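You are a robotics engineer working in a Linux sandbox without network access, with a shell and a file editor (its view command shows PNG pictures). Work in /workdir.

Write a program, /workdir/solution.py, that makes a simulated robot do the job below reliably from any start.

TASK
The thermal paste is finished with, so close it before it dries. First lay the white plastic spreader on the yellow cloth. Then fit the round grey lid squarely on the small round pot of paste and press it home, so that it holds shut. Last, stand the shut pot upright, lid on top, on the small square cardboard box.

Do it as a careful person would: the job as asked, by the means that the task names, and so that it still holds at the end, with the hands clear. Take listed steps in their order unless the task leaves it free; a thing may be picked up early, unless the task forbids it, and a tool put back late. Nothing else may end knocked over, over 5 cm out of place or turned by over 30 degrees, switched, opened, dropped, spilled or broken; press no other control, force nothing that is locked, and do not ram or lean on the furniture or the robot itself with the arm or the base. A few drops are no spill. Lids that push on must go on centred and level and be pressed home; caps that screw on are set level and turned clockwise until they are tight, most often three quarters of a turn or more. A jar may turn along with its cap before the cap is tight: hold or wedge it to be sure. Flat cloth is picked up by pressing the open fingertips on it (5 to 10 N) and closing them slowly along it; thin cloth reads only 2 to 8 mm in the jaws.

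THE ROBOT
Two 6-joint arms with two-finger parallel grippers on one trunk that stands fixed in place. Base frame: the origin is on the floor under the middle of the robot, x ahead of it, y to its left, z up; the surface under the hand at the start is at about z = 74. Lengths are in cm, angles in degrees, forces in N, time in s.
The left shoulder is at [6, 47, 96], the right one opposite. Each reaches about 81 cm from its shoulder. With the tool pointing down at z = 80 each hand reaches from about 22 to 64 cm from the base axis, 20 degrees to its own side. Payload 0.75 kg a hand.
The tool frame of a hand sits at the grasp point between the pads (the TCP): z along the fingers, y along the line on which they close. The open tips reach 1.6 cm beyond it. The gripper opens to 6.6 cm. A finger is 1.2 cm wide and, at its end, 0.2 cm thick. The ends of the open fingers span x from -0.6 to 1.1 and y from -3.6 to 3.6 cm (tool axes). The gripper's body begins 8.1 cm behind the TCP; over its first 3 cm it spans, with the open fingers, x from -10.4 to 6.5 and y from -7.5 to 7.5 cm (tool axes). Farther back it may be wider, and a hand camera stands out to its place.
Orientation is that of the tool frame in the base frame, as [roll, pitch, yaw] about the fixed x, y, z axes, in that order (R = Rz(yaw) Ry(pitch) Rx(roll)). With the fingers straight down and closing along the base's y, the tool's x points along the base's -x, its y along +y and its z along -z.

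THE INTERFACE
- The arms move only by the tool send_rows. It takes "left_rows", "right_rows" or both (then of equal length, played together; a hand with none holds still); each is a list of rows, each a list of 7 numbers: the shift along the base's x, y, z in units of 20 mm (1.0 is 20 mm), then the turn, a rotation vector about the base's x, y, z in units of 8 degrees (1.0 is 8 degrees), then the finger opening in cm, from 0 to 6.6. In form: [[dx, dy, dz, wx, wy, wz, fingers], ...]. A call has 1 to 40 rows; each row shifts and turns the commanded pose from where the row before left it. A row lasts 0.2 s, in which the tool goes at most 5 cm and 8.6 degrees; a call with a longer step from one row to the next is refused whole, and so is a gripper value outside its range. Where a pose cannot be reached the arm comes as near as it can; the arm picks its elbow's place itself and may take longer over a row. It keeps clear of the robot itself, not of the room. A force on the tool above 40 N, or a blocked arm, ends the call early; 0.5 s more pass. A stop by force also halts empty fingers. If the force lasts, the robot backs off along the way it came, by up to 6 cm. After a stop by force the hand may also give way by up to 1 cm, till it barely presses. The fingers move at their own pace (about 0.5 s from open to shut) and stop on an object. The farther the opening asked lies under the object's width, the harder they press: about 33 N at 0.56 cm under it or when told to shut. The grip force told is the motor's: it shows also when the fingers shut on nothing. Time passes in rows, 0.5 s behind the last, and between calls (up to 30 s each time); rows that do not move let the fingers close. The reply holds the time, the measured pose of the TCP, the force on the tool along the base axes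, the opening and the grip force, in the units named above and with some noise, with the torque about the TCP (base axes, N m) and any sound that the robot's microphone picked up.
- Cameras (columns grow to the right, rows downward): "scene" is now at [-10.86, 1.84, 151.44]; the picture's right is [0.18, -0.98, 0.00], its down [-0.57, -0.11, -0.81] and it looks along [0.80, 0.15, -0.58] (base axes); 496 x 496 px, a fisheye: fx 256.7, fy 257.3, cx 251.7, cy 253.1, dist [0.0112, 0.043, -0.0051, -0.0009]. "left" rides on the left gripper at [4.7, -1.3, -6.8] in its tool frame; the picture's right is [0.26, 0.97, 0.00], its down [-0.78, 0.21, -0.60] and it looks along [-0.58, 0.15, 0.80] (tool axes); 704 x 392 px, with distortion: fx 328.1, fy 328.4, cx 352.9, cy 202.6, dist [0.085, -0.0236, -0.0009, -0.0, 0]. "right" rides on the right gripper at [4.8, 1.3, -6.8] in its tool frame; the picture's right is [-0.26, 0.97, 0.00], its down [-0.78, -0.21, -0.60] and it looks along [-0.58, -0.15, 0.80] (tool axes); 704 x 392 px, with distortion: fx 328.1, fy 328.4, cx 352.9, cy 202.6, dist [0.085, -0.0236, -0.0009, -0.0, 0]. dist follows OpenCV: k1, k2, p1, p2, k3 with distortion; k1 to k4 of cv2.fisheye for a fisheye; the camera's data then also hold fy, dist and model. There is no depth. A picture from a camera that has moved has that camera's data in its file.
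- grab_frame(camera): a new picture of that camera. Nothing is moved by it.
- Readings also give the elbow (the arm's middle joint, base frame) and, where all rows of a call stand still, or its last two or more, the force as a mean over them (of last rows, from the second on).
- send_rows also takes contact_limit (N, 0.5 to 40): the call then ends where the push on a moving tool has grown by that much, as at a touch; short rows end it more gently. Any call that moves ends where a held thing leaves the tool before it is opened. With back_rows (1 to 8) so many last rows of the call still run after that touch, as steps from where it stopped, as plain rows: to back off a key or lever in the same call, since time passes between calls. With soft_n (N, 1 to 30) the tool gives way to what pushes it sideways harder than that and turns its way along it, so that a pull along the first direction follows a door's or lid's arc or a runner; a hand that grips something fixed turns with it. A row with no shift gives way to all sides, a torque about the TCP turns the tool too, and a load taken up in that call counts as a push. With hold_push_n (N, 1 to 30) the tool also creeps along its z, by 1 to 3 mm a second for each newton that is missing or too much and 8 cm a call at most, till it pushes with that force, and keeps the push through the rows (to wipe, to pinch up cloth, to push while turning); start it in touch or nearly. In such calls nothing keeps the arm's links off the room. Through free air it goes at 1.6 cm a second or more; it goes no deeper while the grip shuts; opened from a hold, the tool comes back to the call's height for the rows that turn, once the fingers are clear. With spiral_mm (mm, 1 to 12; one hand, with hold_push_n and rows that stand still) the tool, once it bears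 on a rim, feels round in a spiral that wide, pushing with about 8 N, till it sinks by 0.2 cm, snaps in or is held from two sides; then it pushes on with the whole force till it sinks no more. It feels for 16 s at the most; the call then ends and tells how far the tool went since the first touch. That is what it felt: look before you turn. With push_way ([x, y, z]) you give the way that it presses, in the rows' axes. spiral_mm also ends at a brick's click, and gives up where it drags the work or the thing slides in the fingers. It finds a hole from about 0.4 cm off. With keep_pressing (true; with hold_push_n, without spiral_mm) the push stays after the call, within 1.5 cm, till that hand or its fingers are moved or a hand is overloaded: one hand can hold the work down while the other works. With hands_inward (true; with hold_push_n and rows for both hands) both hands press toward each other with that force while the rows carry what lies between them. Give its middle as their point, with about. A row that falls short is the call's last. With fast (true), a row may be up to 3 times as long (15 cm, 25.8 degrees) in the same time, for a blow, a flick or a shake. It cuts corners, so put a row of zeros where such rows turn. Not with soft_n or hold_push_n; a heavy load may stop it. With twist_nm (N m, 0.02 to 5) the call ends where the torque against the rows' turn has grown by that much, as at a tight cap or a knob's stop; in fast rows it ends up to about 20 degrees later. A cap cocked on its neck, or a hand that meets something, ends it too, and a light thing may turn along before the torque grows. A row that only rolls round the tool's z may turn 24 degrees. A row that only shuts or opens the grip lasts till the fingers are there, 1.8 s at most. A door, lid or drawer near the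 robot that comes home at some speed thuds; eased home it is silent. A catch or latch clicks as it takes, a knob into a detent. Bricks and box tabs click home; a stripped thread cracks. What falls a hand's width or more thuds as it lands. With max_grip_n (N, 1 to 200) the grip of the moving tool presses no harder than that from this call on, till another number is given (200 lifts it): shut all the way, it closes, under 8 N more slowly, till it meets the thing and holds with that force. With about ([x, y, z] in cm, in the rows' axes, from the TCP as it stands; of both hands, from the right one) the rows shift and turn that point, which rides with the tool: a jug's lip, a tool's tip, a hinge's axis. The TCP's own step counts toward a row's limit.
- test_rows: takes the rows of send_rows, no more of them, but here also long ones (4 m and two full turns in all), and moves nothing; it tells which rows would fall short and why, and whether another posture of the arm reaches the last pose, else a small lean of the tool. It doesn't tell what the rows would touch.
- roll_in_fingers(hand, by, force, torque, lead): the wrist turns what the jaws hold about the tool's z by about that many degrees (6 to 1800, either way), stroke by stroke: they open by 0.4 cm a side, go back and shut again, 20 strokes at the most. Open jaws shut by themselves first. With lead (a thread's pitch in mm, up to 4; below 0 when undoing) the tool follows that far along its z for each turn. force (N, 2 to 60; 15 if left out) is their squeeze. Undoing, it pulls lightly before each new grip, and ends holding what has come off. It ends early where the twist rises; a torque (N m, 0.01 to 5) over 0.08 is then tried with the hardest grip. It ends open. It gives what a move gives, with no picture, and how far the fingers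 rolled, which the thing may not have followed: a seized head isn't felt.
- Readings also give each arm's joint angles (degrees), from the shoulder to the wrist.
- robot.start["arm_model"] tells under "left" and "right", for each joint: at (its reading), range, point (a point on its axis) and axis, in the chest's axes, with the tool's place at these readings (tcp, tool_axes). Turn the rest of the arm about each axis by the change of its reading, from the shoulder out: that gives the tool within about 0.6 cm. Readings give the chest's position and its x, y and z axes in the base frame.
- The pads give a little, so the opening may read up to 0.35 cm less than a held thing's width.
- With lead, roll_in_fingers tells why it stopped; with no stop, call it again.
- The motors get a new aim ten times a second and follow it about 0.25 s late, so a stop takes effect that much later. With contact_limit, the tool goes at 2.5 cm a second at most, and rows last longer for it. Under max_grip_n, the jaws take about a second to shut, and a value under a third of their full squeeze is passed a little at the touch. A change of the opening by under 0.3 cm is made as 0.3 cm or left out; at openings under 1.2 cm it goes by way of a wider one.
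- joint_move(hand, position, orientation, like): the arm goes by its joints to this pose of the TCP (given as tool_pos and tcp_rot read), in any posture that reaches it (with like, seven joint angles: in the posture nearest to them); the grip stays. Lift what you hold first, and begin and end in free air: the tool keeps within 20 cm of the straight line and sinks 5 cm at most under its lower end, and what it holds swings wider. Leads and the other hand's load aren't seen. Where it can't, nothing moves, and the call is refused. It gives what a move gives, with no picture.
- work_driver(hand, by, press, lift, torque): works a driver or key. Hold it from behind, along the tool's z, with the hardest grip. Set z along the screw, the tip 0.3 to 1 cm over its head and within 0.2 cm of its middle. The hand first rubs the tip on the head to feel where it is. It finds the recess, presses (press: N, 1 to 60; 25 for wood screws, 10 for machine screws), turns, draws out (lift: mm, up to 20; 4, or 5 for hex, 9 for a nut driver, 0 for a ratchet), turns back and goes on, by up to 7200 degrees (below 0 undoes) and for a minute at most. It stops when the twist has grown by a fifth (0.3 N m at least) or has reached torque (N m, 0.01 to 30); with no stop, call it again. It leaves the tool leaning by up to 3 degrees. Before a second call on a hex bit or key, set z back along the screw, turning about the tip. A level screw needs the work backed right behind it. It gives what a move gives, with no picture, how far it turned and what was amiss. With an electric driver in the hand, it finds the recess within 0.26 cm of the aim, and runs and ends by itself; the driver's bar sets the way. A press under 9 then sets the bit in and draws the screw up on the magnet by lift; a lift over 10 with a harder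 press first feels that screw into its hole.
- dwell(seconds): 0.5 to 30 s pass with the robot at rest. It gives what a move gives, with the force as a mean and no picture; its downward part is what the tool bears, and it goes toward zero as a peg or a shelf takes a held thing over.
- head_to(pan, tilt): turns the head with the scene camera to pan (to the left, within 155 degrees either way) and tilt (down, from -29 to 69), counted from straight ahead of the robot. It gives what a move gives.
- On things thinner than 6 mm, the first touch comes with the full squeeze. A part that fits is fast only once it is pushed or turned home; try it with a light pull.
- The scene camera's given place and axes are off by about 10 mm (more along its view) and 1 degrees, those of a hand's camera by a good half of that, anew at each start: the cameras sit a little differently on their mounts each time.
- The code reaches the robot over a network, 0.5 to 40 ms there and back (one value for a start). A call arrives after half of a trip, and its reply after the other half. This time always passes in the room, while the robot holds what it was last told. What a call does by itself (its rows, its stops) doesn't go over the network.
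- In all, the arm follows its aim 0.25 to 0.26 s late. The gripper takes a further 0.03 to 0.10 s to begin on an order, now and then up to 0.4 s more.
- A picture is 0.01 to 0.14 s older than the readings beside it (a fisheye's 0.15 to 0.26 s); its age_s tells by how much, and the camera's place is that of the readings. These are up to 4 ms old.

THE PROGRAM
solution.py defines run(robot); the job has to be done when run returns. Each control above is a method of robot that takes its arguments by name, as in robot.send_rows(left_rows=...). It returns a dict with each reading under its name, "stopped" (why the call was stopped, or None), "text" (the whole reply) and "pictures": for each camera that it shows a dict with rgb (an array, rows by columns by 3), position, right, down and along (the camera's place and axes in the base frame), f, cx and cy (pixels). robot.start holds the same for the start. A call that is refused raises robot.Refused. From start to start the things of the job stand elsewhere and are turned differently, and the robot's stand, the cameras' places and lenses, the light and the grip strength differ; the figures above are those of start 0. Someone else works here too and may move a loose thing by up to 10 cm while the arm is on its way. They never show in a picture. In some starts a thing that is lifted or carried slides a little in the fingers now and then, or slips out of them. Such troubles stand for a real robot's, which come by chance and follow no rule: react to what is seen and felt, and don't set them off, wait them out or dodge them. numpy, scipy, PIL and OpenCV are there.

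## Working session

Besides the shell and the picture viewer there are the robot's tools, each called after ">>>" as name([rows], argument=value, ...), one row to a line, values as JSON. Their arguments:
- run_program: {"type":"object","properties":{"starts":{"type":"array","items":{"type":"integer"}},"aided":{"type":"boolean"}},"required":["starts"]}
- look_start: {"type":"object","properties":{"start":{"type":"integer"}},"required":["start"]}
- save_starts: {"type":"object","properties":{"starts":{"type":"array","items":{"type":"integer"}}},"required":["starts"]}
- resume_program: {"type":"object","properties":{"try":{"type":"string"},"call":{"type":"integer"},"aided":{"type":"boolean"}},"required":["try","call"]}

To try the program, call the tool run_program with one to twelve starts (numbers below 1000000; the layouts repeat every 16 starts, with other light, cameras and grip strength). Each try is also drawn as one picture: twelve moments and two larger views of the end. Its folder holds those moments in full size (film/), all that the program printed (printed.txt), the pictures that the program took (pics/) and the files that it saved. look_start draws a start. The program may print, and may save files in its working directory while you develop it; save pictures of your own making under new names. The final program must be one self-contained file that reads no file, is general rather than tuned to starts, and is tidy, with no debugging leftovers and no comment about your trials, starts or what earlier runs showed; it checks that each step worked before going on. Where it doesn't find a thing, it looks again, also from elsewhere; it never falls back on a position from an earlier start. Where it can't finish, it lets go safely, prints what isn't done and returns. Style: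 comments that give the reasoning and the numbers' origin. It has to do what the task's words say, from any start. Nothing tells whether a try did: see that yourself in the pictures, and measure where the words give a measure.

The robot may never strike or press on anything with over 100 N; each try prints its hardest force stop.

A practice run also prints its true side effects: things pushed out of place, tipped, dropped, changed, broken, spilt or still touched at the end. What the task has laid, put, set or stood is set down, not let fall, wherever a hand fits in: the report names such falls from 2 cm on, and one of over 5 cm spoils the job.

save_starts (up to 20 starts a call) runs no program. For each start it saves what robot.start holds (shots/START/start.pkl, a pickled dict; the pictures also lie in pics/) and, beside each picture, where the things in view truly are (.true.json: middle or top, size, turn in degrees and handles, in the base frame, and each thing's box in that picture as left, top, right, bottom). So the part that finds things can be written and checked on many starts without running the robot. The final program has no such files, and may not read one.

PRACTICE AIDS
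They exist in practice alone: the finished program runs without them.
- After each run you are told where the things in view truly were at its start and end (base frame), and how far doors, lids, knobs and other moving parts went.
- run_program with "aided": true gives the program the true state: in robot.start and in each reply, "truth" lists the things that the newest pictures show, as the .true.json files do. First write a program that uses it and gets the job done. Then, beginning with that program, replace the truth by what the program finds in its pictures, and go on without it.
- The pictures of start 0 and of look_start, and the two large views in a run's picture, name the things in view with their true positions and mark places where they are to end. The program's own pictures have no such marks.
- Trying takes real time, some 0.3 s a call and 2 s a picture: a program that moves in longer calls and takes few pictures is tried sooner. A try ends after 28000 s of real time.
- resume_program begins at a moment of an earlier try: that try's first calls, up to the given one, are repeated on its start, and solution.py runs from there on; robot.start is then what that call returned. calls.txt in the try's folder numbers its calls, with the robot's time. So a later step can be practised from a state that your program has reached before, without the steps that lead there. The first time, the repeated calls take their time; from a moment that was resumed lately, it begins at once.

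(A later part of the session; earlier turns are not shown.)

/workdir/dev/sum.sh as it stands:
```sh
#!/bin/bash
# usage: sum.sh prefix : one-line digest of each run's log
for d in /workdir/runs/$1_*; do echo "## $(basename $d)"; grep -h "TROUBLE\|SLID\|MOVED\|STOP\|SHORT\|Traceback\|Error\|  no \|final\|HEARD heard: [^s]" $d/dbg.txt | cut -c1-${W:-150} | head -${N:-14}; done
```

>>> run_program(starts=[112,113,114,115,116,117,118,119,120,121,122,123], aided=true)

```text
start 112: the program ran to its end; ended at 166 s after 197 calls; force stops 0; side effects: none; picture: runs/036_start112/film.png
truly, at the start (base frame, cm): paste spreader middle [24.3, -14.5, 74.2], turned 116.0 degrees; yellow lint-free cloth middle [30.5, -1.3, 74.1], its own corners [[22.3, -9.6, 74.1], [37.7, -9.5, 74.1], [38.2, 6.0, 74.1], [22.8, 5.9, 74.1]], 100% lying open; pot of thermal paste middle [33.4, -22.6, 74.9], turned 155.0 degrees; boxed cooler middle [52.4, -38.4, 78.5], turned 178.0 degrees; lid of the paste pot middle [36.0, -34.0, 74.3], turned 0.0 degrees; yellow-tagged hard disk middle [48.8, 2.5, 75.3], turned 90.0 degrees; network card middle [47.2, -54.9, 75.1], turned 0.0 degrees; white-tagged hard disk middle [48.8, 14.5, 75.3], turned 90.0 degrees; usb stick middle [56.0, -18.0, 74.4], turned 0.0 degrees; dusting brush middle [61.0, -56.7, 74.6], turned 90.0 degrees; eight gigabyte memory module middle [45.0, -70.0, 74.4], turned 0.0 degrees; bottle of cleaning alcohol middle [64.0, 23.0, 85.2], turned 0.0 degrees; green antistatic mat top [56.0, -58.0, 74.2], turned 0.0 degrees
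truly, at the end (base frame, cm): paste spreader middle [31.7, -0.5, 74.4], turned 58.0 degrees; yellow lint-free cloth middle [30.5, -1.2, 74.1], its own corners [[22.2, -9.3, 74.1], [37.6, -9.4, 74.1], [38.3, 6.1, 74.1], [22.9, 6.2, 74.1]], 100% lying open; pot of thermal paste middle [52.7, -38.6, 83.9], turned 126.0 degrees; boxed cooler middle [52.4, -38.4, 78.5], turned 178.0 degrees; lid of the paste pot middle [52.7, -38.6, 84.8], turned -14.0 degrees; network card middle [47.2, -54.9, 75.1], turned 0.0 degrees; dusting brush middle [61.0, -56.7, 74.6], turned 90.0 degrees; usb stick middle [56.0, -18.0, 74.4], turned 0.0 degrees; monitor power button middle [82.2, -43.0, 85.4], slid to -0.0 (shut 0.0, open 0.2); green antistatic mat top [56.0, -58.0, 74.2], turned 0.0 degrees; case screw middle [44.0, 46.9, 74.8], turned 0.0 degrees; test monitor middle [83.8, -24.5, 93.2], turned 0.0 degrees; case screw middle [44.0, 49.2, 74.8], turned 51.0 degrees; case screw middle [46.0, 47.1, 74.8], turned 17.0 degrees; screw dish middle [46.0, 48.0, 74.9], turned 0.0 degrees; case screw middle [46.0, 49.0, 74.8], turned 68.0 degrees
truly, parts that move: bottle of cleaning alcohol trigger turns from 0 (shut) to 20 (open) degrees: -0 at the start, -0 to -0 on the way, -0 at the end; monitor power button slides from 0 (shut) to 2 (open) mm: -0 at the start, -0 to -0 on the way, -0 at the end
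Done.

start 113: the program ran to its end; ended at 1322 s after 639 calls; force stops 0; side effects: paste lid on the floor; picture: runs/036_start113/film.png
truly, at the start (base frame, cm): paste spreader middle [35.1, -2.5, 74.2], turned 14.0 degrees; yellow lint-free cloth middle [35.5, 8.7, 74.1], its own corners [[27.3, 0.4, 74.1], [42.7, 0.5, 74.1], [43.2, 16.0, 74.1], [27.8, 15.9, 74.1]], 100% lying open; pot of thermal paste middle [38.5, -13.6, 74.9], turned -173.0 degrees; boxed cooler middle [64.1, -23.0, 78.5], turned 166.0 degrees; lid of the paste pot middle [41.0, -24.0, 74.3], turned 0.0 degrees; yellow-tagged hard disk middle [53.8, 12.5, 75.3], turned 90.0 degrees; white-tagged hard disk middle [53.8, 24.5, 75.3], turned 90.0 degrees; usb stick middle [61.0, -8.0, 74.4], turned 0.0 degrees; network card middle [52.2, -44.9, 75.1], turned 0.0 degrees
truly, at the end (base frame, cm): paste spreader middle [34.6, 7.8, 74.4], turned 64.0 degrees; yellow lint-free cloth middle [35.6, 8.8, 74.1], its own corners [[27.5, 0.4, 74.1], [42.9, 0.7, 74.1], [43.2, 16.2, 74.1], [27.8, 15.9, 74.1]], 100% lying open; pot of thermal paste middle [38.5, -13.6, 74.9], turned -173.0 degrees; boxed cooler middle [64.1, -23.0, 78.5], turned 166.0 degrees; network card middle [52.2, -44.9, 75.1], turned 0.0 degrees; dusting brush middle [66.0, -46.7, 74.6], turned 90.0 degrees; eight gigabyte memory module middle [50.0, -60.0, 74.4], turned 0.0 degrees; green antistatic mat top [61.0, -48.0, 74.2], turned 0.0 degrees; new coin cell middle [55.0, -66.5, 74.4], turned 0.0 degrees; thumbscrew middle [59.5, -66.5, 75.1], turned 0.0 degrees; thumbscrew middle [62.5, -66.5, 75.1], turned 0.0 degrees; usb stick middle [61.0, -8.0, 74.4], turned 0.0 degrees; bottle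 of cleaning alcohol trigger middle [65.9, 33.0, 92.0], turned to -0.0 degrees (shut 0.0, open 20.0); white-tagged hard disk middle [53.8, 24.5, 75.3], turned 90.0 degrees; screw dish middle [51.0, 58.0, 74.9], turned 0.0 degrees
truly, parts that move: bottle of cleaning alcohol trigger turns from 0 (shut) to 20 (open) degrees: -0 at the start, -0 to -0 on the way, -0 at the end; monitor power button slides from 0 (shut) to 2 (open) mm: -0 at the start, -0 to -0 on the way, -0 at the end
Trying again, since the arm was stopped.
Trying again, since the lid was not found.
Trying again, since the lid was not found.
Trying again, since the lid was not found.
Trying again, since the lid was not found.
Trying again, since the lid was not found.
Trying again, since the lid was not found.
Trying again, since the lid was not found.
Trying again, since the lid was not found.
Trying again, since the lid was not found.
Trying again, since the lid was not found.
Trying again, since the lid was not found.
Trying again, since the lid was not found.
Trying again, since the lid was not found.
Trying again, since the lid was not found.
Trying again, since the lid was not found.
Not done: the pot is not shut; the pot is not on the box.

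start 114: the program ran to its end; ended at 163 s after 147 calls; force stops 0; side effects: none; picture: runs/036_start114/film.png
truly, at the start (base frame, cm): paste spreader middle [31.2, -16.4, 74.2], turned -125.0 degrees; yellow lint-free cloth middle [35.5, -1.3, 74.1], its own corners [[27.3, -9.6, 74.1], [42.7, -9.5, 74.1], [43.2, 6.0, 74.1], [27.8, 5.9, 74.1]], 100% lying open; pot of thermal paste middle [38.6, -21.4, 74.9], turned 105.0 degrees; boxed cooler middle [63.8, -28.4, 78.5], turned 153.0 degrees; lid of the paste pot middle [41.0, -34.0, 74.3], turned 0.0 degrees; yellow-tagged hard disk middle [53.8, 2.5, 75.3], turned 90.0 degrees; white-tagged hard disk middle [53.8, 14.5, 75.3], turned 90.0 degrees; usb stick middle [61.0, -18.0, 74.4], turned 0.0 degrees; network card middle [52.2, -54.9, 75.1], turned 0.0 degrees; dusting brush middle [66.0, -56.7, 74.6], turned 90.0 degrees; bottle of cleaning alcohol middle [69.0, 23.0, 85.2], turned 0.0 degrees
truly, at the end (base frame, cm): paste spreader middle [34.4, -0.9, 74.4], turned -118.0 degrees; yellow lint-free cloth middle [35.0, -1.3, 74.1], its own corners [[26.9, -9.6, 74.1], [42.4, -9.3, 74.1], [42.7, 6.1, 74.1], [27.3, 5.9, 74.1]], 100% lying open; pot of thermal paste middle [63.2, -28.3, 83.9], turned 85.0 degrees; boxed cooler middle [63.8, -28.4, 78.5], turned 153.0 degrees; lid of the paste pot middle [63.2, -28.3, 84.8], turned -8.0 degrees; usb stick middle [61.0, -18.0, 74.4], turned 0.0 degrees; test monitor middle [88.8, -24.5, 93.2], turned 0.0 degrees; dusting brush middle [66.0, -56.7, 74.6], turned 90.0 degrees; network card middle [52.2, -54.9, 75.1], turned 0.0 degrees; yellow-tagged hard disk middle [53.8, 2.5, 75.3], turned 90.0 degrees; case screw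 middle [49.0, 46.9, 74.8], turned 0.0 degrees; video lead middle [84.8, -51.9, 75.2]; case screw middle [49.0, 49.2, 74.8], turned 51.0 degrees; blue video plug middle [83.5, -54.0, 74.9], turned 95.0 degrees; case screw middle [51.0, 47.1, 74.8], turned 17.0 degrees; screw dish middle [51.0, 48.0, 74.9], turned 0.0 degrees
truly, parts that move: bottle of cleaning alcohol trigger turns from 0 (shut) to 20 (open) degrees: -0 at the start, -0 to -0 on the way, -0 at the end; monitor power button slides from 0 (shut) to 2 (open) mm: -0 at the start, -0 to -0 on the way, -0 at the end; dock erase button slides from 0 (shut) to 2 (open) mm: -0 at the start, -0 to -0 on the way, -0 at the end
Done.

start 115: the program ran to its end; ended at 158 s after 145 calls; force stops 0; side effects: none; picture: runs/036_start115/film.png
truly, at the start (base frame, cm): paste spreader middle [34.7, -21.6, 74.2], turned 116.0 degrees; yellow lint-free cloth middle [40.5, -1.3, 74.1], its own corners [[32.3, -9.6, 74.1], [47.7, -9.5, 74.1], [48.2, 6.0, 74.1], [32.8, 5.9, 74.1]], 100% lying open; pot of thermal paste middle [44.9, -25.5, 74.9], turned 103.0 degrees; boxed cooler middle [57.6, -31.4, 78.5], turned 64.0 degrees; lid of the paste pot middle [46.0, -34.0, 74.3], turned 0.0 degrees; yellow-tagged hard disk middle [58.8, 2.5, 75.3], turned 90.0 degrees; white-tagged hard disk middle [58.8, 14.5, 75.3], turned 90.0 degrees; usb stick middle [66.0, -18.0, 74.4], turned 0.0 degrees; network card middle [57.2, -54.9, 75.1], turned 0.0 degrees
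truly, at the end (base frame, cm): paste spreader middle [40.8, -0.8, 74.4], turned 55.0 degrees; yellow lint-free cloth middle [40.5, -1.3, 74.1], its own corners [[32.3, -9.5, 74.1], [47.7, -9.5, 74.1], [48.2, 6.0, 74.1], [32.8, 5.9, 74.1]], 100% lying open; pot of thermal paste middle [57.3, -30.9, 83.9], turned 90.0 degrees; boxed cooler middle [57.6, -31.4, 78.5], turned 64.0 degrees; lid of the paste pot middle [57.3, -30.9, 84.8], turned -3.0 degrees; usb stick middle [66.0, -18.0, 74.4], turned 0.0 degrees; network card middle [57.2, -54.9, 75.1], turned 0.0 degrees; dusting brush middle [71.0, -56.7, 74.6], turned 90.0 degrees; test monitor middle [93.8, -24.5, 93.2], turned 0.0 degrees; yellow-tagged hard disk middle [58.8, 2.5, 75.3], turned 90.0 degrees; monitor power button middle [92.2, -43.0, 85.4], slid to -0.0 (shut 0.0, open 0.2); green antistatic mat top [66.0, -58.0, 74.2], turned 0.0 degrees; screw dish middle [56.0, 48.0, 74.9], turned 0.0 degrees; eight gigabyte memory module middle [55.0, -70.0, 74.4], turned 0.0 degrees
truly, parts that move: bottle of cleaning alcohol trigger turns from 0 (shut) to 20 (open) degrees: -0 at the start, -0 to -0 on the way, -0 at the end; monitor power button slides from 0 (shut) to 2 (open) mm: -0 at the start, -0 to -0 on the way, -0 at the end
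Done.

start 116: the program ran to its end; ended at 158 s after 146 calls; force stops 0; side effects: none; picture: runs/036_start116/film.png
truly, at the start (base frame, cm): paste spreader middle [28.0, -18.4, 74.2], turned -137.0 degrees; yellow lint-free cloth middle [30.5, 3.7, 74.1], its own corners [[22.3, -4.6, 74.1], [37.7, -4.5, 74.1], [38.2, 11.0, 74.1], [22.8, 10.9, 74.1]], 100% lying open; pot of thermal paste middle [35.9, -20.5, 74.9], turned 50.0 degrees; boxed cooler middle [50.0, -28.6, 78.5], turned -29.0 degrees; lid of the paste pot middle [36.0, -29.0, 74.3], turned 0.0 degrees; network card middle [47.2, -49.9, 75.1], turned 0.0 degrees; yellow-tagged hard disk middle [48.8, 7.5, 75.3], turned 90.0 degrees; dusting brush middle [61.0, -51.7, 74.6], turned 90.0 degrees; white-tagged hard disk middle [48.8, 19.5, 75.3], turned 90.0 degrees; usb stick middle [56.0, -13.0, 74.4], turned 0.0 degrees; eight gigabyte memory module middle [45.0, -65.0, 74.4], turned 0.0 degrees
truly, at the end (base frame, cm): paste spreader middle [28.9, 3.6, 74.4], turned -116.0 degrees; yellow lint-free cloth middle [30.5, 3.7, 74.1], its own corners [[22.3, -4.5, 74.1], [37.7, -4.4, 74.1], [38.2, 11.0, 74.1], [22.8, 10.9, 74.1]], 100% lying open; pot of thermal paste middle [50.5, -27.4, 83.9], turned 36.0 degrees; boxed cooler middle [50.0, -28.3, 78.5], turned -29.0 degrees; lid of the paste pot middle [50.5, -27.4, 84.8], turned -8.0 degrees; usb stick middle [56.0, -13.0, 74.4], turned 0.0 degrees; network card middle [47.2, -49.9, 75.1], turned 0.0 degrees; dusting brush middle [61.0, -51.7, 74.6], turned 90.0 degrees; monitor power button middle [82.2, -38.0, 85.4], slid to -0.0 (shut 0.0, open 0.2); test monitor middle [83.8, -19.5, 93.2], turned 0.0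 degrees; bottle of cleaning alcohol trigger middle [60.9, 28.0, 92.0], turned to -0.0 degrees (shut 0.0, open 20.0); case screw middle [44.0, 51.9, 74.8], turned 0.0 degrees; case screw middle [44.0, 54.2, 74.8], turned 51.0 degrees; case screw middle [46.0, 52.1, 74.8], turned 17.0 degrees; screw dish middle [46.0, 53.0, 74.9], turned 0.0 degrees; case screw middle [46.0, 54.0, 74.8], turned 68.0 degrees
truly, parts that move: bottle of cleaning alcohol trigger turns from 0 (shut) to 20 (open) degrees: -0 at the start, -0 to -0 on the way, -0 at the end; monitor power button slides from 0 (shut) to 2 (open) mm: -0 at the start, -0 to -0 on the way, -0 at the end
Done.

start 117: the program ran to its end; ended at 582 s after 576 calls; force stops 11, the hardest at 46 N; side effects: none; picture: runs/036_start117/film.png
truly, at the start (base frame, cm): paste spreader middle [40.0, -12.8, 74.2], turned 13.0 degrees; yellow lint-free cloth middle [35.5, 3.7, 74.1], its own corners [[27.3, -4.6, 74.1], [42.7, -4.5, 74.1], [43.2, 11.0, 74.1], [27.8, 10.9, 74.1]], 100% lying open; pot of thermal paste middle [33.3, -20.6, 74.9], turned -12.0 degrees; boxed cooler middle [67.1, -29.2, 78.5], turned -26.0 degrees; yellow-tagged hard disk middle [53.8, 7.5, 75.3], turned 90.0 degrees; white-tagged hard disk middle [53.8, 19.5, 75.3], turned 90.0 degrees; lid of the paste pot middle [41.0, -29.0, 74.3], turned 0.0 degrees; usb stick middle [61.0, -13.0, 74.4], turned 0.0 degrees; bottle of cleaning alcohol middle [69.0, 28.0, 85.2], turned 0.0 degrees
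truly, at the end (base frame, cm): paste spreader middle [36.1, 4.3, 74.4], turned 61.0 degrees; yellow lint-free cloth middle [35.6, 3.9, 74.1], its own corners [[27.4, -4.4, 74.1], [42.8, -4.2, 74.1], [43.3, 11.2, 74.1], [27.9, 11.1, 74.1]], 100% lying open; pot of thermal paste middle [65.6, -30.1, 83.9], turned -54.0 degrees; boxed cooler middle [67.1, -29.2, 78.5], turned -26.0 degrees; lid of the paste pot middle [65.6, -30.1, 84.8], turned -15.0 degrees; usb stick middle [61.0, -13.0, 74.4], turned 0.0 degrees; monitor power button middle [87.2, -38.0, 85.4], slid to -0.0 (shut 0.0, open 0.2); dusting brush middle [66.0, -51.7, 74.6], turned 90.0 degrees; test monitor middle [88.8, -19.5, 93.2], turned 0.0 degrees; network card middle [52.2, -49.9, 75.1], turned 0.0 degrees; video lead middle [84.8, -46.9, 75.2]; blue video plug middle [83.5, -49.0, 74.9], turned 95.0 degrees; green antistatic mat top [61.0, -53.0, 74.2], turned 0.0 degrees; case screw middle [49.0, 51.9, 74.8], turned 0.0 degrees; case screw middle [49.0, 54.2, 74.8], turned 51.0 degrees; case screw middle [51.0, 52.1, 74.8], turned 17.0 degrees
truly, parts that move: bottle of cleaning alcohol trigger turns from 0 (shut) to 20 (open) degrees: -0 at the start, -0 to -0 on the way, -0 at the end; monitor power button slides from 0 (shut) to 2 (open) mm: -0 at the start, -0 to -0 on the way, -0 at the end; dock erase button slides from 0 (shut) to 2 (open) mm: -0 at the start, -0 to -0 on the way, -0 at the end
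Trying again, since the arm was stopped.
Trying again, since the arm was stopped.
Trying again, since the arm was stopped.
Trying again, since the arm was stopped.
Trying again, since the arm was stopped.
Trying again, since the arm was stopped.
Trying again, since the arm was stopped.
Trying again, since the arm was stopped.
Trying again, since the arm was stopped.
Trying again, since the arm was stopped.
Trying again, since the arm was stopped.
Done.

start 118: the program ran to its end; ended at 340 s after 311 calls; force stops 0; side effects: none; picture: runs/036_start118/film.png
truly, at the start (base frame, cm): paste spreader middle [38.3, -10.6, 74.2], turned 172.0 degrees; yellow lint-free cloth middle [35.5, 3.7, 74.1], its own corners [[27.3, -4.6, 74.1], [42.7, -4.5, 74.1], [43.2, 11.0, 74.1], [27.8, 10.9, 74.1]], 100% lying open; pot of thermal paste middle [32.9, -16.3, 74.9], turned 39.0 degrees; boxed cooler middle [53.7, -23.7, 78.5], turned 18.0 degrees; lid of the paste pot middle [41.0, -29.0, 74.3], turned 0.0 degrees; yellow-tagged hard disk middle [53.8, 7.5, 75.3], turned 90.0 degrees; usb stick middle [61.0, -13.0, 74.4], turned 0.0 degrees; white-tagged hard disk middle [53.8, 19.5, 75.3], turned 90.0 degrees; network card middle [52.2, -49.9, 75.1], turned 0.0 degrees; bottle of cleaning alcohol trigger middle [65.9, 28.0, 92.0], turned to -0.0 degrees (shut 0.0, open 20.0)
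truly, at the end (base frame, cm): 
truly, parts that move: bottle of cleaning alcohol trigger turns from 0 (shut) to 20 (open) degrees: -0 at the start, -0 to -0 on the way, -0 at the end; monitor power button slides from 0 (shut) to 2 (open) mm: -0 at the start, -0 to -0 on the way, -0 at the end
Trying again, since the arm was stopped.
Trying again, since the lid came off the pot.
Trying again, since the arm was stopped.
Trying again, since the pot was not under the lid.
Trying again, since the pot was not under the lid.
Trying again, since the arm was stopped.
Not done: the pot is not shut; the pot is not on the box.

start 119: the program ran to its end; ended at 162 s after 150 calls; force stops 0; side effects: none; picture: runs/036_start119/film.png
truly, at the start (base frame, cm): paste spreader middle [31.7, -11.0, 74.2], turned -26.0 degrees; yellow lint-free cloth middle [30.5, 3.7, 74.1], its own corners [[22.3, -4.6, 74.1], [37.7, -4.5, 74.1], [38.2, 11.0, 74.1], [22.8, 10.9, 74.1]], 100% lying open; pot of thermal paste middle [33.2, -21.4, 74.9], turned -148.0 degrees; boxed cooler middle [53.9, -29.0, 78.5], turned 172.0 degrees; lid of the paste pot middle [36.0, -29.0, 74.3], turned 0.0 degrees; yellow-tagged hard disk middle [48.8, 7.5, 75.3], turned 90.0 degrees; white-tagged hard disk middle [48.8, 19.5, 75.3], turned 90.0 degrees; network card middle [47.2, -49.9, 75.1], turned 0.0 degrees; bottle of cleaning alcohol trigger middle [60.9, 28.0, 92.0], turned to -0.0 degrees (shut 0.0, open 20.0); usb stick middle [56.0, -13.0, 74.4], turned 0.0 degrees; dusting brush middle [61.0, -51.7, 74.6], turned 90.0 degrees; bottle of cleaning alcohol middle [64.0, 28.0, 85.2], turned 0.0 degrees; eight gigabyte memory module middle [45.0, -65.0, 74.4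], turned 0.0 degrees; dock erase button middle [73.8, 12.0, 80.1], slid to -0.0 (shut 0.0, open 0.2)
truly, at the end (base frame, cm): paste spreader middle [28.7, 3.7, 74.3], turned 67.0 degrees; yellow lint-free cloth middle [30.6, 3.6, 74.2], its own corners [[22.4, -4.6, 74.2], [37.8, -4.5, 74.1], [38.2, 10.9, 74.1], [23.0, 10.8, 74.1]], 100% lying open; pot of thermal paste middle [53.5, -28.9, 83.9], turned -171.0 degrees; boxed cooler middle [53.9, -29.0, 78.5], turned 172.0 degrees; lid of the paste pot middle [53.5, -28.9, 84.8], turned -60.0 degrees; usb stick middle [56.0, -13.0, 74.4], turned 0.0 degrees; network card middle [47.2, -49.9, 75.1], turned 0.0 degrees; dusting brush middle [61.0, -51.7, 74.6], turned 90.0 degrees; monitor power button middle [82.2, -38.0, 85.4], slid to -0.0 (shut 0.0, open 0.2); test monitor middle [83.8, -19.5, 93.2], turned 0.0 degrees; bottle of cleaning alcohol trigger middle [60.9, 28.0, 92.0], turned to -0.0 degrees (shut 0.0, open 20.0); case screw middle [44.0, 51.9, 74.8], turned 0.0 degrees; green antistatic mat top [56.0, -53.0, 74.2], turned 0.0 degrees; case screw middle [46.0, 52.1, 74.8], turned 17.0 degrees; screw dish middle [46.0, 53.0, 74.9], turned 0.0 degrees; video lead middle [79.8, -46.9, 75.2]
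truly, parts that move: bottle of cleaning alcohol trigger turns from 0 (shut) to 20 (open) degrees: -0 at the start, -0 to -0 on the way, -0 at the end; dock erase button slides from 0 (shut) to 2 (open) mm: -0 at the start, -0 to -0 on the way, -0 at the end; monitor power button slides from 0 (shut) to 2 (open) mm: -0 at the start, -0 to -0 on the way, -0 at the end
Done.

start 120: the program ran to its end; ended at 160 s after 142 calls; force stops 0; side effects: none; picture: runs/036_start120/film.png
truly, at the start (base frame, cm): paste spreader middle [37.8, -10.0, 74.2], turned 50.0 degrees; yellow lint-free cloth middle [35.5, 3.7, 74.1], its own corners [[27.3, -4.6, 74.1], [42.7, -4.5, 74.1], [43.2, 11.0, 74.1], [27.8, 10.9, 74.1]], 100% lying open; pot of thermal paste middle [38.3, -17.5, 74.9], turned 67.0 degrees; boxed cooler middle [65.2, -26.4, 78.5], turned 106.0 degrees; lid of the paste pot middle [41.0, -29.0, 74.3], turned 0.0 degrees; yellow-tagged hard disk middle [53.8, 7.5, 75.3], turned 90.0 degrees; usb stick middle [61.0, -13.0, 74.4], turned 0.0 degrees; white-tagged hard disk middle [53.8, 19.5, 75.3], turned 90.0 degrees; bottle of cleaning alcohol trigger middle [65.9, 28.0, 92.0], turned to -0.0 degrees (shut 0.0, open 20.0); network card middle [52.2, -49.9, 75.1], turned 0.0 degrees
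truly, at the end (base frame, cm): paste spreader middle [33.5, 5.4, 74.4], turned 64.0 degrees; yellow lint-free cloth middle [35.5, 3.9, 74.1], its own corners [[27.3, -4.2, 74.1], [42.7, -4.3, 74.1], [43.3, 11.2, 74.1], [27.9, 11.2, 74.1]], 100% lying open; pot of thermal paste middle [64.7, -26.3, 83.9], turned 31.0 degrees; boxed cooler middle [65.2, -26.4, 78.5], turned 106.0 degrees; lid of the paste pot middle [64.7, -26.3, 84.8], turned -14.0 degrees; usb stick middle [61.0, -13.0, 74.4], turned 0.0 degrees; test monitor middle [88.8, -19.5, 93.2], turned 0.0 degrees; monitor power button middle [87.2, -38.0, 85.4], slid to -0.0 (shut 0.0, open 0.2); dusting brush middle [66.0, -51.7, 74.6], turned 90.0 degrees; network card middle [52.2, -49.9, 75.1], turned 0.0 degrees; video lead middle [84.8, -46.9, 75.2]; blue video plug middle [83.5, -49.0, 74.9], turned 95.0 degrees; green antistatic mat top [61.0, -53.0, 74.2], turned 0.0 degrees; case screw middle [49.0, 51.9, 74.8], turned 0.0 degrees; yellow-tagged hard disk middle [53.8, 7.5, 75.3], turned 90.0 degrees; case screw middle [49.0, 54.2, 74.8], turned 51.0 degrees
truly, parts that move: bottle of cleaning alcohol trigger turns from 0 (shut) to 20 (open) degrees: -0 at the start, -0 to -0 on the way, -0 at the end; monitor power button slides from 0 (shut) to 2 (open) mm: -0 at the start, -0 to -0 on the way, -0 at the end; dock erase button slides from 0 (shut) to 2 (open) mm: -0 at the start, -0 to -0 on the way, -0 at the end
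Done.

start 121: the program ran to its end; ended at 187 s after 162 calls; force stops 0; side effects: none; picture: runs/036_start121/film.png
truly, at the start (base frame, cm): paste spreader middle [45.8, -14.2, 74.2], turned 54.0 degrees; yellow lint-free cloth middle [40.5, 3.7, 74.1], its own corners [[32.3, -4.6, 74.1], [47.7, -4.5, 74.1], [48.2, 11.0, 74.1], [32.8, 10.9, 74.1]], 100% lying open; pot of thermal paste middle [37.6, -26.3, 74.9], turned 172.0 degrees; boxed cooler middle [70.9, -30.5, 78.5], turned 93.0 degrees; lid of the paste pot middle [46.0, -29.0, 74.3], turned 0.0 degrees; network card middle [57.2, -49.9, 75.1], turned 0.0 degrees; yellow-tagged hard disk middle [58.8, 7.5, 75.3], turned 90.0 degrees; eight gigabyte memory module middle [55.0, -65.0, 74.4], turned 0.0 degrees; dusting brush middle [71.0, -51.7, 74.6], turned 90.0 degrees; white-tagged hard disk middle [58.8, 19.5, 75.3], turned 90.0 degrees; usb stick middle [66.0, -13.0, 74.4], turned 0.0 degrees; bottle of cleaning alcohol trigger middle [70.9, 28.0, 92.0], turned to -0.0 degrees (shut 0.0, open 20.0)
truly, at the end (base frame, cm): paste spreader middle [39.8, 3.0, 74.4], turned 54.0 degrees; yellow lint-free cloth middle [40.4, 3.7, 74.1], its own corners [[32.2, -4.5, 74.1], [47.6, -4.5, 74.1], [48.1, 11.0, 74.1], [32.8, 10.9, 74.1]], 100% lying open; pot of thermal paste middle [68.2, -31.3, 83.9], turned 156.0 degrees; boxed cooler middle [70.9, -30.5, 78.5], turned 93.0 degrees; lid of the paste pot middle [68.2, -31.3, 84.8], turned -13.0 degrees; usb stick middle [66.0, -13.0, 74.4], turned 0.0 degrees; dusting brush middle [71.0, -51.7, 74.6], turned 90.0 degrees; network card middle [57.2, -49.9, 75.1], turned 0.0 degrees; monitor power button middle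 [92.2, -38.0, 85.4], slid to -0.0 (shut 0.0, open 0.2); test monitor middle [93.8, -19.5, 93.2], turned 0.0 degrees; green antistatic mat top [66.0, -53.0, 74.2], turned 0.0 degrees; video lead middle [89.8, -46.9, 75.2]; blue video plug middle [88.5, -49.0, 74.9], turned 95.0 degrees; eight gigabyte memory module middle [55.0, -65.0, 74.4], turned 0.0 degrees; case screw middle [54.0, 51.9, 74.8], turned 0.0 degrees; case screw middle [54.0, 54.2, 74.8], turned 51.0 degrees
truly, parts that move: bottle of cleaning alcohol trigger turns from 0 (shut) to 20 (open) degrees: -0 at the start, -0 to -0 on the way, -0 at the end; monitor power button slides from 0 (shut) to 2 (open) mm: -0 at the start, -0 to -0 on the way, -0 at the end
Trying again, since the spreader is not where it was.
Done.

start 122: the program ran to its end; ended at 167 s after 147 calls; force stops 0; side effects: none; picture: runs/036_start122/film.png
truly, at the start (base frame, cm): paste spreader middle [36.2, -8.5, 74.2], turned 145.0 degrees; yellow lint-free cloth middle [40.5, 3.7, 74.1], its own corners [[32.3, -4.6, 74.1], [47.7, -4.5, 74.1], [48.2, 11.0, 74.1], [32.8, 10.9, 74.1]], 100% lying open; pot of thermal paste middle [34.9, -21.2, 74.9], turned 144.0 degrees; boxed cooler middle [72.2, -32.3, 78.5], turned 90.0 degrees; lid of the paste pot middle [46.0, -29.0, 74.3], turned 0.0 degrees; network card middle [57.2, -49.9, 75.1], turned 0.0 degrees; yellow-tagged hard disk middle [58.8, 7.5, 75.3], turned 90.0 degrees; white-tagged hard disk middle [58.8, 19.5, 75.3], turned 90.0 degrees; usb stick middle [66.0, -13.0, 74.4], turned 0.0 degrees; eight gigabyte memory module middle [55.0, -65.0, 74.4], turned 0.0 degrees; dusting brush middle [71.0, -51.7, 74.6], turned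 90.0 degrees; bottle of cleaning alcohol trigger middle [70.9, 28.0, 92.0], turned to -0.0 degrees (shut 0.0, open 20.0)
truly, at the end (base frame, cm): paste spreader middle [40.1, 3.6, 74.4], turned -122.0 degrees; yellow lint-free cloth middle [40.5, 3.7, 74.1], its own corners [[32.3, -4.5, 74.1], [47.7, -4.4, 74.1], [48.2, 11.0, 74.1], [32.8, 10.9, 74.1]], 100% lying open; pot of thermal paste middle [70.3, -32.5, 83.9], turned 110.0 degrees; boxed cooler middle [72.2, -32.3, 78.5], turned 90.0 degrees; lid of the paste pot middle [70.3, -32.5, 84.8], turned -16.0 degrees; dusting brush middle [71.0, -51.7, 74.6], turned 90.0 degrees; network card middle [57.2, -49.9, 75.1], turned 0.0 degrees; monitor power button middle [92.2, -38.0, 85.4], slid to -0.0 (shut 0.0, open 0.2); test monitor middle [93.8, -19.5, 93.2], turned 0.0 degrees; green antistatic mat top [66.0, -53.0, 74.2], turned 0.0 degrees; video lead middle [89.8, -46.9, 75.2]; eight gigabyte memory module middle [55.0, -65.0, 74.4], turned 0.0 degrees; screw dish middle [56.0, 53.0, 74.9], turned 0.0 degrees
truly, parts that move: bottle of cleaning alcohol trigger turns from 0 (shut) to 20 (open) degrees: -0 at the start, -0 to -0 on the way, -0 at the end; monitor power button slides from 0 (shut) to 2 (open) mm: -0 at the start, -0 to -0 on the way, -0 at the end; dock erase button slides from 0 (shut) to 2 (open) mm: -0 at the start, -0 to -0 on the way, -0 at the end; dock test button slides from 0 (shut) to 2 (open) mm: -0 at the start, -0 to -0 on the way, -0 at the end
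Done.

start 123: the program ran to its end; ended at 162 s after 146 calls; force stops 0; side effects: none; picture: runs/036_start123/film.png
truly, at the start (base frame, cm): paste spreader middle [33.6, -6.6, 74.2], turned 8.0 degrees; yellow lint-free cloth middle [35.5, 8.7, 74.1], its own corners [[27.3, 0.4, 74.1], [42.7, 0.5, 74.1], [43.2, 16.0, 74.1], [27.8, 15.9, 74.1]], 100% lying open; pot of thermal paste middle [32.3, -17.7, 74.9], turned 174.0 degrees; boxed cooler middle [60.9, -20.3, 78.5], turned 18.0 degrees; lid of the paste pot middle [41.0, -24.0, 74.3], turned 0.0 degrees; usb stick middle [61.0, -8.0, 74.4], turned 0.0 degrees; network card middle [52.2, -44.9, 75.1], turned 0.0 degrees; yellow-tagged hard disk middle [53.8, 12.5, 75.3], turned 90.0 degrees; white-tagged hard disk middle [53.8, 24.5, 75.3], turned 90.0 degrees
truly, at the end (base frame, cm): paste spreader middle [35.1, 7.2, 74.4], turned 65.0 degrees; yellow lint-free cloth middle [35.2, 8.8, 74.1], its own corners [[26.9, 0.7, 74.1], [42.3, 0.7, 74.1], [42.9, 16.1, 74.1], [27.5, 16.1, 74.1]], 100% lying open; pot of thermal paste middle [60.5, -20.1, 83.9], turned 142.0 degrees; boxed cooler middle [60.9, -20.3, 78.5], turned 18.0 degrees; lid of the paste pot middle [60.5, -20.1, 84.8], turned -6.0 degrees; usb stick middle [61.0, -8.0, 74.4], turned 0.0 degrees; network card middle [52.2, -44.9, 75.1], turned 0.0 degrees; dusting brush middle [66.0, -46.7, 74.6], turned 90.0 degrees; test monitor middle [88.8, -14.5, 93.2], turned 0.0 degrees; monitor power button middle [87.2, -33.0, 85.4], slid to -0.0 (shut 0.0, open 0.2); yellow-tagged hard disk middle [53.8, 12.5, 75.3], turned 90.0 degrees; green antistatic mat top [61.0, -48.0, 74.2], turned 0.0 degrees; video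 lead middle [84.8, -41.9, 75.2]; blue video plug middle [83.5, -44.0, 74.9], turned 95.0 degrees; bottle of cleaning alcohol trigger middle [65.9, 33.0, 92.0], turned to -0.0 degrees (shut 0.0, open 20.0); white-tagged hard disk middle [53.8, 24.5, 75.3], turned 90.0 degrees
truly, parts that move: bottle of cleaning alcohol trigger turns from 0 (shut) to 20 (open) degrees: -0 at the start, -0 to -0 on the way, -0 at the end; dock erase button slides from 0 (shut) to 2 (open) mm: -0 at the start, -0 to -0 on the way, -0 at the end; monitor power button slides from 0 (shut) to 2 (open) mm: -0 at the start, -0 to -0 on the way, -0 at the end
Done.
```

```bash
cd /workdir && W=130 dev/sum.sh 036
```

```text
## 036_start112
   54 SLID paste spreader [-0.6  -0.46  1.92] [-0.58 -0.78  2.24] [31.2, -0.8, 77.6] 2 w 0.66
  166 final [ 0.09 -0.23  1.87] 1.47 0.90 Tpot[52.7, -38.6, 83.9]0 Tlid[52.7, -38.6, 84.8]0 Tbox[52.4, -38.4, 78.5]0
## 036_start113
  100 STOP stopped in row 8 (right hand): the held thing left the tool; the commanded pose is now the measured one
  100 HEARD heard: thud
  100 SHORT [] [32.68 -5.6  84.39] [32.69 -5.39 84.24]
  100 TROUBLE the arm was stopped
  112   no ('lid',) at [32.67 -5.61 74.7 ] 
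  117   no ('lid',) at [32.67 -5.61 74.7 ] 
  129   no ('lid',) at [ 69.33 -41.83  74.7 ] 
  133   no ('lid',) at [ 42.67 -14.17  74.7 ] 
  139   no ('lid',) at [35.  2. 74.] 
  142   no ('lid',) at [ 35. -14.  74.] 
  150   no ('lid',) at [20. -5. 74.] 
  153   no ('lid',) at [ 20. -17.  74.] 
  161   no ('lid',) at [50. -5. 74.] 
  165   no ('lid',) at [ 35. -30.  74.] 
## 036_start114
  163 final [ 0.51 -0.5   3.35] 1.60 0.90 Tpot[63.2, -28.3, 83.9]0 Tlid[63.2, -28.3, 84.8]0 Tbox[63.8, -28.4, 78.5]0
## 036_start115
  158 final [0.28 0.03 2.56] 1.38 0.93 Tpot[57.3, -30.9, 83.9]0 Tlid[57.3, -30.9, 84.8]0 Tbox[57.6, -31.4, 78.5]0
## 036_start116
  158 final [0.73 0.5  3.49] 2.84 0.93 Tpot[50.5, -27.4, 83.9]0 Tlid[50.5, -27.4, 84.8]0 Tbox[50.0, -28.3, 78.5]0
## 036_start117
  119 STOP stopped in row 1 (right hand): the force on the tool passed its limit at 40 N (the readings are from after the stop); t
  119 SHORT [] [ 32.09 -20.19  77.88] [ 31.53 -20.34  76.54]
  119 TROUBLE the arm was stopped
  152 STOP stopped in row 3 (right hand): the force on the tool passed its limit at 40 N (the readings are from after the stop); t
  152 SHORT [] [ 32.53 -20.3   77.85] [ 30.39 -22.4   74.87]
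  152 TROUBLE the arm was stopped
  187 STOP stopped in row 3 (right hand): the force on the tool passed its limit at 40 N (the readings are from after the stop); t
  187 SHORT [] [ 31.39 -20.39  77.86] [ 29.5  -22.45  74.96]
  187 TROUBLE the arm was stopped
  221 STOP stopped in row 3 (right hand): the force on the tool passed its limit at 41 N (the readings are from after the stop); t
  221 SHORT [] [ 31.94 -21.03  77.86] [ 29.99 -23.04  75.12]
  221 TROUBLE the arm was stopped
  260 STOP stopped in row 2 (right hand): the force on the tool passed its limit at 42 N (the readings are from after the stop); t
  260 SHORT [] [ 30.65 -21.28  77.89] [ 28.39 -23.76  74.74]
## 036_start118
   71   no ('lid',) at [ 44.   -27.17  74.7 ] Tlid[41.0, -29.0, 74.3]0
   91 MOVED lid of the paste pot [41.4, -28.8, 79.6] [39.9, -16.2, 74.3] 180 tcp [ 33.19 -15.85  80.96]
   91 SLID lid of the paste pot [0.23 0.06 1.53] [-3.62 -5.3   6.95] [39.9, -16.2, 74.3] 180 w 0.00
   91 STOP stopped in row 6 (right hand): the held thing left the tool; the commanded pose is now the measured one
   91 SHORT [] [ 33.19 -15.85  80.96] [ 33.38 -15.57  80.41]
   91 TROUBLE the arm was stopped
  102   no ('lid',) at [ 33.19 -15.85  74.7 ] Tlid[39.9, -16.2, 74.3]180
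  165 TROUBLE the lid came off the pot
  170   no ('pot',) at [ 35.5  -14.17  76.  ] Tpot[32.5, -16.8, 74.9]0
  173   no ('pot',) at [ 35.5  -14.17  76.  ] Tpot[32.5, -16.8, 74.9]0
  187   no ('pot',) at [ 35.   -14.83  76.  ] Tpot[32.5, -16.8, 74.9]0
  194   no ('pot',) at [ 68.17 -43.17  76.  ] Tpot[32.5, -16.8, 74.9]0
  202   no ('pot',) at [ 35. -14.  74.] Tpot[32.5, -16.8, 74.9]0
  207   no ('pot',) at [ 20. -17.  74.] Tpot[32.5, -16.8, 74.9]0
## 036_start119
   52 SLID paste spreader [-0.1   0.51  1.66] [-0.27  0.09  2.17] [29.1, 3.6, 76.8] 4 w 0.69
  162 final [0.45 0.3  3.16] 2.19 0.98 Tpot[53.5, -28.9, 83.9]0 Tlid[53.5, -28.9, 84.8]0 Tbox[53.9, -29.0, 78.5]0
## 036_start120
   89 SLID lid of the paste pot [0.59 0.83 1.7 ] [ 0.38 -0.07  1.51] [39.2, -17.7, 78.9] 10 w 4.11
  160 final [-0.27  0.36  3.71] 2.91 0.97 Tpot[64.7, -26.3, 83.9]0 Tlid[64.7, -26.3, 84.8]0 Tbox[65.2, -26.4, 78.5]0
## 036_start121
   35 MOVED paste spreader [45.8, -14.2, 74.2] [37.1, -15.6, 74.2] 0 tcp [ 45.39 -16.9   80.99]
   35 TROUBLE the spreader is not where it was
   42   no ('spreader',) at [ 45.82 -14.09  74.41] Tspreader[37.1, -15.6, 74.2]0
   45   no ('spreader',) at [ 45.82 -14.09  74.41] Tspreader[37.1, -15.6, 74.2]0
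  187 final [-1.86 -0.23  1.72] 0.78 0.97 Tpot[68.2, -31.3, 83.9]0 Tlid[68.2, -31.3, 84.8]0 Tbox[70.9, -30.5, 78.5]0
## 036_start122
   55 SLID paste spreader [ 1.05 -0.14  1.41] [ 2.04 -0.46  1.31] [39.9, 2.4, 77.2] 4 w 0.69
  167 final [-1.66 -0.45  2.52] 0.83 0.92 Tpot[70.3, -32.5, 83.9]0 Tlid[70.3, -32.5, 84.8]0 Tbox[72.2, -32.3, 78.5]0
## 036_start123
  162 final [0.58 0.26 2.72] 1.03 0.93 Tpot[60.5, -20.1, 83.9]0 Tlid[60.5, -20.1, 84.8]0 Tbox[60.9, -20.3, 78.5]0
```

```bash
cd /workdir; echo '## 113'; sed -n '/== tend_pot/,/TROUBLE/p' runs/036_start113/dbg.txt | head -40 | grep -v "pic \|feel" | cut -c1-210 | head -22; echo '## 118'; awk '/gripped lid/{f=1} f' runs/036_start118/dbg.txt | grep -v "feel\|inch" | cut -c1-200 | head -14
```

```text
## 113
   67 == tend_pot
   70   saw pot [ 38.73 -13.1   76.04] yaw 0 slant 0.0 s 0.99 tilt [-1.66 -0.55  0.  ] Tpot[38.5, -13.6, 74.9]0
   72   saw pot [ 38.69 -13.24  76.09] yaw 0 slant 0.0 s 0.96 tilt [-1.57  0.18  0.01] Tpot[38.5, -13.6, 74.9]0
   74   saw lid [ 41.21 -23.44  74.94] yaw 0 slant 0.0 s 0.86 tilt [-0.57  0.29  0.01] Tlid[41.0, -24.0, 74.3]0
   74 choose [ 40.92 -23.63  75.88] [  4.42 -14.56  33.59] (15,) room 1.50
   77   saw lid [ 41.3  -23.88  74.99] yaw 0 slant 0.0 s 1.00 tilt [-1.32  0.44  0.01] Tlid[41.0, -24.0, 74.3]0
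   78   saw lid [ 41.4  -23.95  75.  ] yaw 0 slant 0.0 s 0.98 tilt [-1.29  0.53  0.01] Tlid[41.0, -24.0, 74.3]0
   89  gripped lid 3.98 [ 41.67 -23.16  76.11] Tlid[40.8, -23.6, 74.4]1
   90 == seat_lid
   90   held lid [1.07 0.01 0.81] [-14.22  -0.28] s 0.71 65 w 3.98 Tlid[40.8, -23.6, 76.4]1
   96   held lid [1.02 0.   0.81] [-16.34  -0.46] s 0.90 70 w 3.98 Tlid[39.1, -13.0, 78.9]12
   96   pot below [ 38.24 -13.55  76.09] s 0.12 2 lid off [ 0.9  -0.12  2.19] tilt [ 0.3  12.15  0.  ] Tpot[38.5, -13.6, 74.9]0 Tlid[39.1, -13.0, 78.9]12
  100 STOP stopped in row 8 (right hand): the held thing left the tool; the commanded pose is now the measured one
  100 HEARD heard: thud
  100 SHORT [] [32.68 -5.6  84.39] [32.69 -5.39 84.24]
  100 TROUBLE the arm was stopped
  107 == tend_pot
  109   saw pot [ 38.52 -13.14  76.03] yaw 0 slant 0.0 s 0.95 tilt [-1.36  0.15  0.01] Tpot[38.5, -13.6, 74.9]0
  111   saw pot [ 38.71 -13.25  76.08] yaw 0 slant 0.0 s 0.97 tilt [-1.47 -0.06  0.01] Tpot[38.5, -13.6, 74.9]0
  112   no ('lid',) at [32.67 -5.61 74.7 ] 
  117   no ('lid',) at [32.67 -5.61 74.7 ] 
## 118
   86  gripped lid 4.09 [ 40.79 -28.96  75.94] Tlid[40.9, -28.8, 74.4]0
   87 == seat_lid
   87   pic 14
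   87   held lid [-0.23 -0.    1.06] [-14.38   0.02] s 0.96 78 w 4.09 Tlid[41.3, -28.8, 76.6]1
   91 MOVED lid of the paste pot [41.4, -28.8, 79.6] [39.9, -16.2, 74.3] 180 tcp [ 33.19 -15.85  80.96]
   91 SLID lid of the paste pot [0.23 0.06 1.53] [-3.62 -5.3   6.95] [39.9, -16.2, 74.3] 180 w 0.00
   91 STOP stopped in row 6 (right hand): the held thing left the tool; the commanded pose is now the measured one
   91 SHORT [] [ 33.19 -15.85  80.96] [ 33.38 -15.57  80.41]
   91 TROUBLE the arm was stopped
   97 == tend_pot
   99   pic 15
   99   saw pot [ 32.93 -15.92  76.12] yaw 0 slant 0.0 s 0.99 tilt [-0.86  0.1   0.01] Tpot[32.9, -16.3, 74.9]0
  100   pic 16
  100   saw pot [ 32.98 -15.87  76.18] yaw 0 slant 0.0 s 0.96 tilt [-1.2   0.    0.01] Tpot[32.9, -16.3, 74.9]0
```

```bash
cd /workdir && echo '## 117'; awk '/released/{f=1} f' runs/036_start117/dbg.txt | grep -v "pic \|inch" | cut -c1-170 | head -48
```

```text
## 117
  103 released Tpot[33.0, -20.8, 74.9]0 Tlid[33.0, -20.8, 76.0]0
  103 == tend_pot
  105   saw shut [ 32.91 -19.91  76.46] yaw 0 slant 1.2 s 0.97 tilt [-1.38  2.17  0.  ] Tshut[33.0, -20.8, 76.0]0
  105 choose [ 32.91 -19.91  78.06] [ 0.    0.   45.19] () room 1.50
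  107   saw shut [ 32.93 -19.93  76.42] yaw 0 slant 0.8 s 0.95 tilt [-1.38  2.17  0.  ] Tshut[33.0, -20.8, 76.0]0
  110    feel [-0.7  -0.4   0.02] z 78.04 6.00
  111    feel [-0.71 -0.39 -0.04] z 77.98 7.70
  112    feel [-0.66 -0.34 -0.08] z 77.94 12.80
  113    feel [-0.66 -0.33 -0.13] z 77.89 15.20
  115    press [ 32.24 -20.18  77.93] [ 1.51 -2.16  6.23] []
  116    press [ 32.21 -20.17  77.92] [ 3.11 -0.85  9.67] []
  117    press [ 32.13 -20.14  77.92] [ 4.38  1.1  10.43] []
  118    press [ 32.11 -20.15  77.87] [ 6.45  3.05 13.32] []
  119 STOP stopped in row 1 (right hand): the force on the tool passed its limit at 40 N (the readings are from after the stop); the commanded pose is now the measured on
  119 HEARD heard: snap
  119 SHORT [] [ 32.09 -20.19  77.88] [ 31.53 -20.34  76.54]
  119 TROUBLE the arm was stopped
  124 == tend_pot
  125   saw shut [ 32.83 -19.71  76.33] yaw 0 slant 0.7 s 0.97 tilt [-1.38  2.17  0.  ] Tshut[33.0, -20.6, 75.8]0
  125 choose [ 32.83 -19.71  77.93] [ 0.    0.   45.48] () room 1.50
  128   saw shut [ 32.89 -19.78  76.28] yaw 0 slant 0.7 s 0.94 tilt [-1.38  2.17  0.  ] Tshut[33.0, -20.6, 75.8]0
  131    feel [ 0.14 -0.22  0.43] z 78.31 6.50
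  132    feel [ 0.14 -0.24  0.22] z 78.10 7.00
  133    feel [ 0.08 -0.28  0.07] z 77.95 5.90
  134    feel [ 0.14 -0.24  0.01] z 77.89 11.20
  135    feel [ 0.15 -0.23 -0.  ] z 77.88 12.00
  137    press [ 32.87 -20.04  77.88] [7.56 6.52 1.9 ] []
  138    press [ 32.86 -20.05  77.87] [10.63  9.55  6.68] []
  139    press [ 32.82 -20.06  77.87] [7.08 6.6  5.3 ] []
  140    press [ 32.73 -20.12  77.86] [5.3  5.24 7.86] []
  141    press [ 32.71 -20.13  77.86] [ 9.31  8.28 11.79] []
  142    press [ 32.68 -20.13  77.86] [ 6.02  4.86 12.57] []
  143    press [ 32.66 -20.15  77.86] [ 5.72  4.62 14.28] []
  144    press [ 32.65 -20.16  77.85] [10.8  10.41 19.03] []
  146    press [ 32.62 -20.19  77.85] [ 8.82  7.87 19.63] []
  147    press [ 32.58 -20.21  77.85] [ 8.59  7.05 22.9 ] []
  148    press [ 32.57 -20.24  77.84] [ 9.38  9.49 25.42] []
  149    press [ 32.55 -20.25  77.84] [11.21 11.42 29.23] []
  150    press [ 32.54 -20.26  77.83] [ 9.11  8.12 30.65] []
  151    press [ 32.53 -20.26  77.8 ] [ 6.31  5.85 31.92] []
  152 STOP stopped in row 3 (right hand): the force on the tool passed its limit at 40 N (the readings are from after the stop); the commanded pose is now the measured on
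  152 SHORT [] [ 32.53 -20.3   77.85] [ 30.39 -22.4   74.87]
  152 TROUBLE the arm was stopped
  157 == tend_pot
  158   saw shut [ 32.35 -19.99  76.29] yaw 0 slant 1.3 s 0.96 tilt [-1.38  2.17  0.  ] Tshut[32.5, -20.9, 75.8]0
  158 choose [ 32.35 -19.99  77.89] [ 0.    0.   90.71] () room 1.50
  161   saw shut [ 32.09 -19.95  76.27] yaw 0 slant 0.8 s 0.87 tilt [-1.38  2.17  0.  ] Tshut[32.5, -20.9, 75.8]0
  166    feel [-0.04 -0.12  0.47] z 78.34 6.90
```

```bash
cd /workdir && n=0; for d in runs/*; do [ -f $d/dbg.txt ] || continue; if grep -q "gripped lid" $d/dbg.txt; then n=$((n+1)); fi; if grep -q "left the tool" $d/dbg.txt && ! grep -q INJECT $d/dbg.txt; then echo "## $d"; grep -B3 -m1 "left the tool" $d/dbg.txt | cut -c1-150; fi; done; echo "runs with a lid grip: $n"; grep -h "gripped lid" runs/0{19,20,21,22,33,36}_*/dbg.txt | awk '{print $4}' | sort | uniq -c | tr '\n' ' '; echo; for d in runs/0{19,20,21,22,33,36}_*; do grep -m1 "held lid" $d/dbg.txt | sed 's/.*held lid \[ *//' | awk '{printf "%s ", $1}'; done; echo; sed -n '/== tend_pot/,/gripped lid/p' runs/036_start113/dbg.txt | grep feel | head -12
```

```text
## runs/017_start19
   62 == lay_spreader
   66 MOVED paste spreader [34.4, -21.5, 77.6] [38.9, -6.8, 74.4] 179 tcp [37.   -5.6  81.81]
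   66 SLID paste spreader [0.3  0.16 1.58] [ 1.28 -2.2   7.31] [38.9, -6.8, 74.4] 179 w 0.00
   66 STOP stopped in row 11 (right hand): the held thing left the tool; the commanded pose is now the measured one
## runs/036_start113
   96   pic 14
   96   held lid [1.02 0.   0.81] [-16.34  -0.46] s 0.90 70 w 3.98 Tlid[39.1, -13.0, 78.9]12
   96   pot below [ 38.24 -13.55  76.09] s 0.12 2 lid off [ 0.9  -0.12  2.19] tilt [ 0.3  12.15  0.  ] Tpot[38.5, -13.6, 74.9]0 Tlid[39.1, -13.0, 78.9
  100 STOP stopped in row 8 (right hand): the held thing left the tool; the commanded pose is now the measured one
## runs/036_start118
   87   held lid [-0.23 -0.    1.06] [-14.38   0.02] s 0.96 78 w 4.09 Tlid[41.3, -28.8, 76.6]1
   91 MOVED lid of the paste pot [41.4, -28.8, 79.6] [39.9, -16.2, 74.3] 180 tcp [ 33.19 -15.85  80.96]
   91 SLID lid of the paste pot [0.23 0.06 1.53] [-3.62 -5.3   6.95] [39.9, -16.2, 74.3] 180 w 0.00
   91 STOP stopped in row 6 (right hand): the held thing left the tool; the commanded pose is now the measured one
runs with a lid grip: 77
      1 3.98       6 4.09       5 4.10       7 4.11       8 4.12       6 4.13       3 4.14       4 4.15       5 4.16       6 4.17       5 4.19       1 4.20       1 4.21 
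0.16 -0.27 0.4 0.1 0.2 -0.15 0.09 -0.24 0.11 -0.38 0.15 -0.26 0.15 0. 0.56 0.33 0.04 -0.28 0.21 0.18 0.15 0.03 0.27 0.61 0.11 0.23 0.04 -0.26 0.22 0.09 -0.11 0.17 -0.22 0.6 0.18 -0.17 0.17 -0.18 -0.35 -0.31 1.07 0.17 0.28 -0.25 -0.12 -0.23 0.3 0.24 -0.14 0.22 -0.21 
   80    feel [0.34 0.58 0.74] z 76.68 6.40
   81    feel [0.36 0.57 0.61] z 76.55 6.80
   82    feel [0.34 0.6  0.33] z 76.27 6.60
   83    feel [0.39 0.57 0.19] z 76.13 6.60
   84    feel [0.39 0.61 0.05] z 75.99 11.10
   85    feel [0.41 0.62 0.05] z 75.99 13.60
   86    feel [0.42 0.63 0.04] z 75.98 19.40
```

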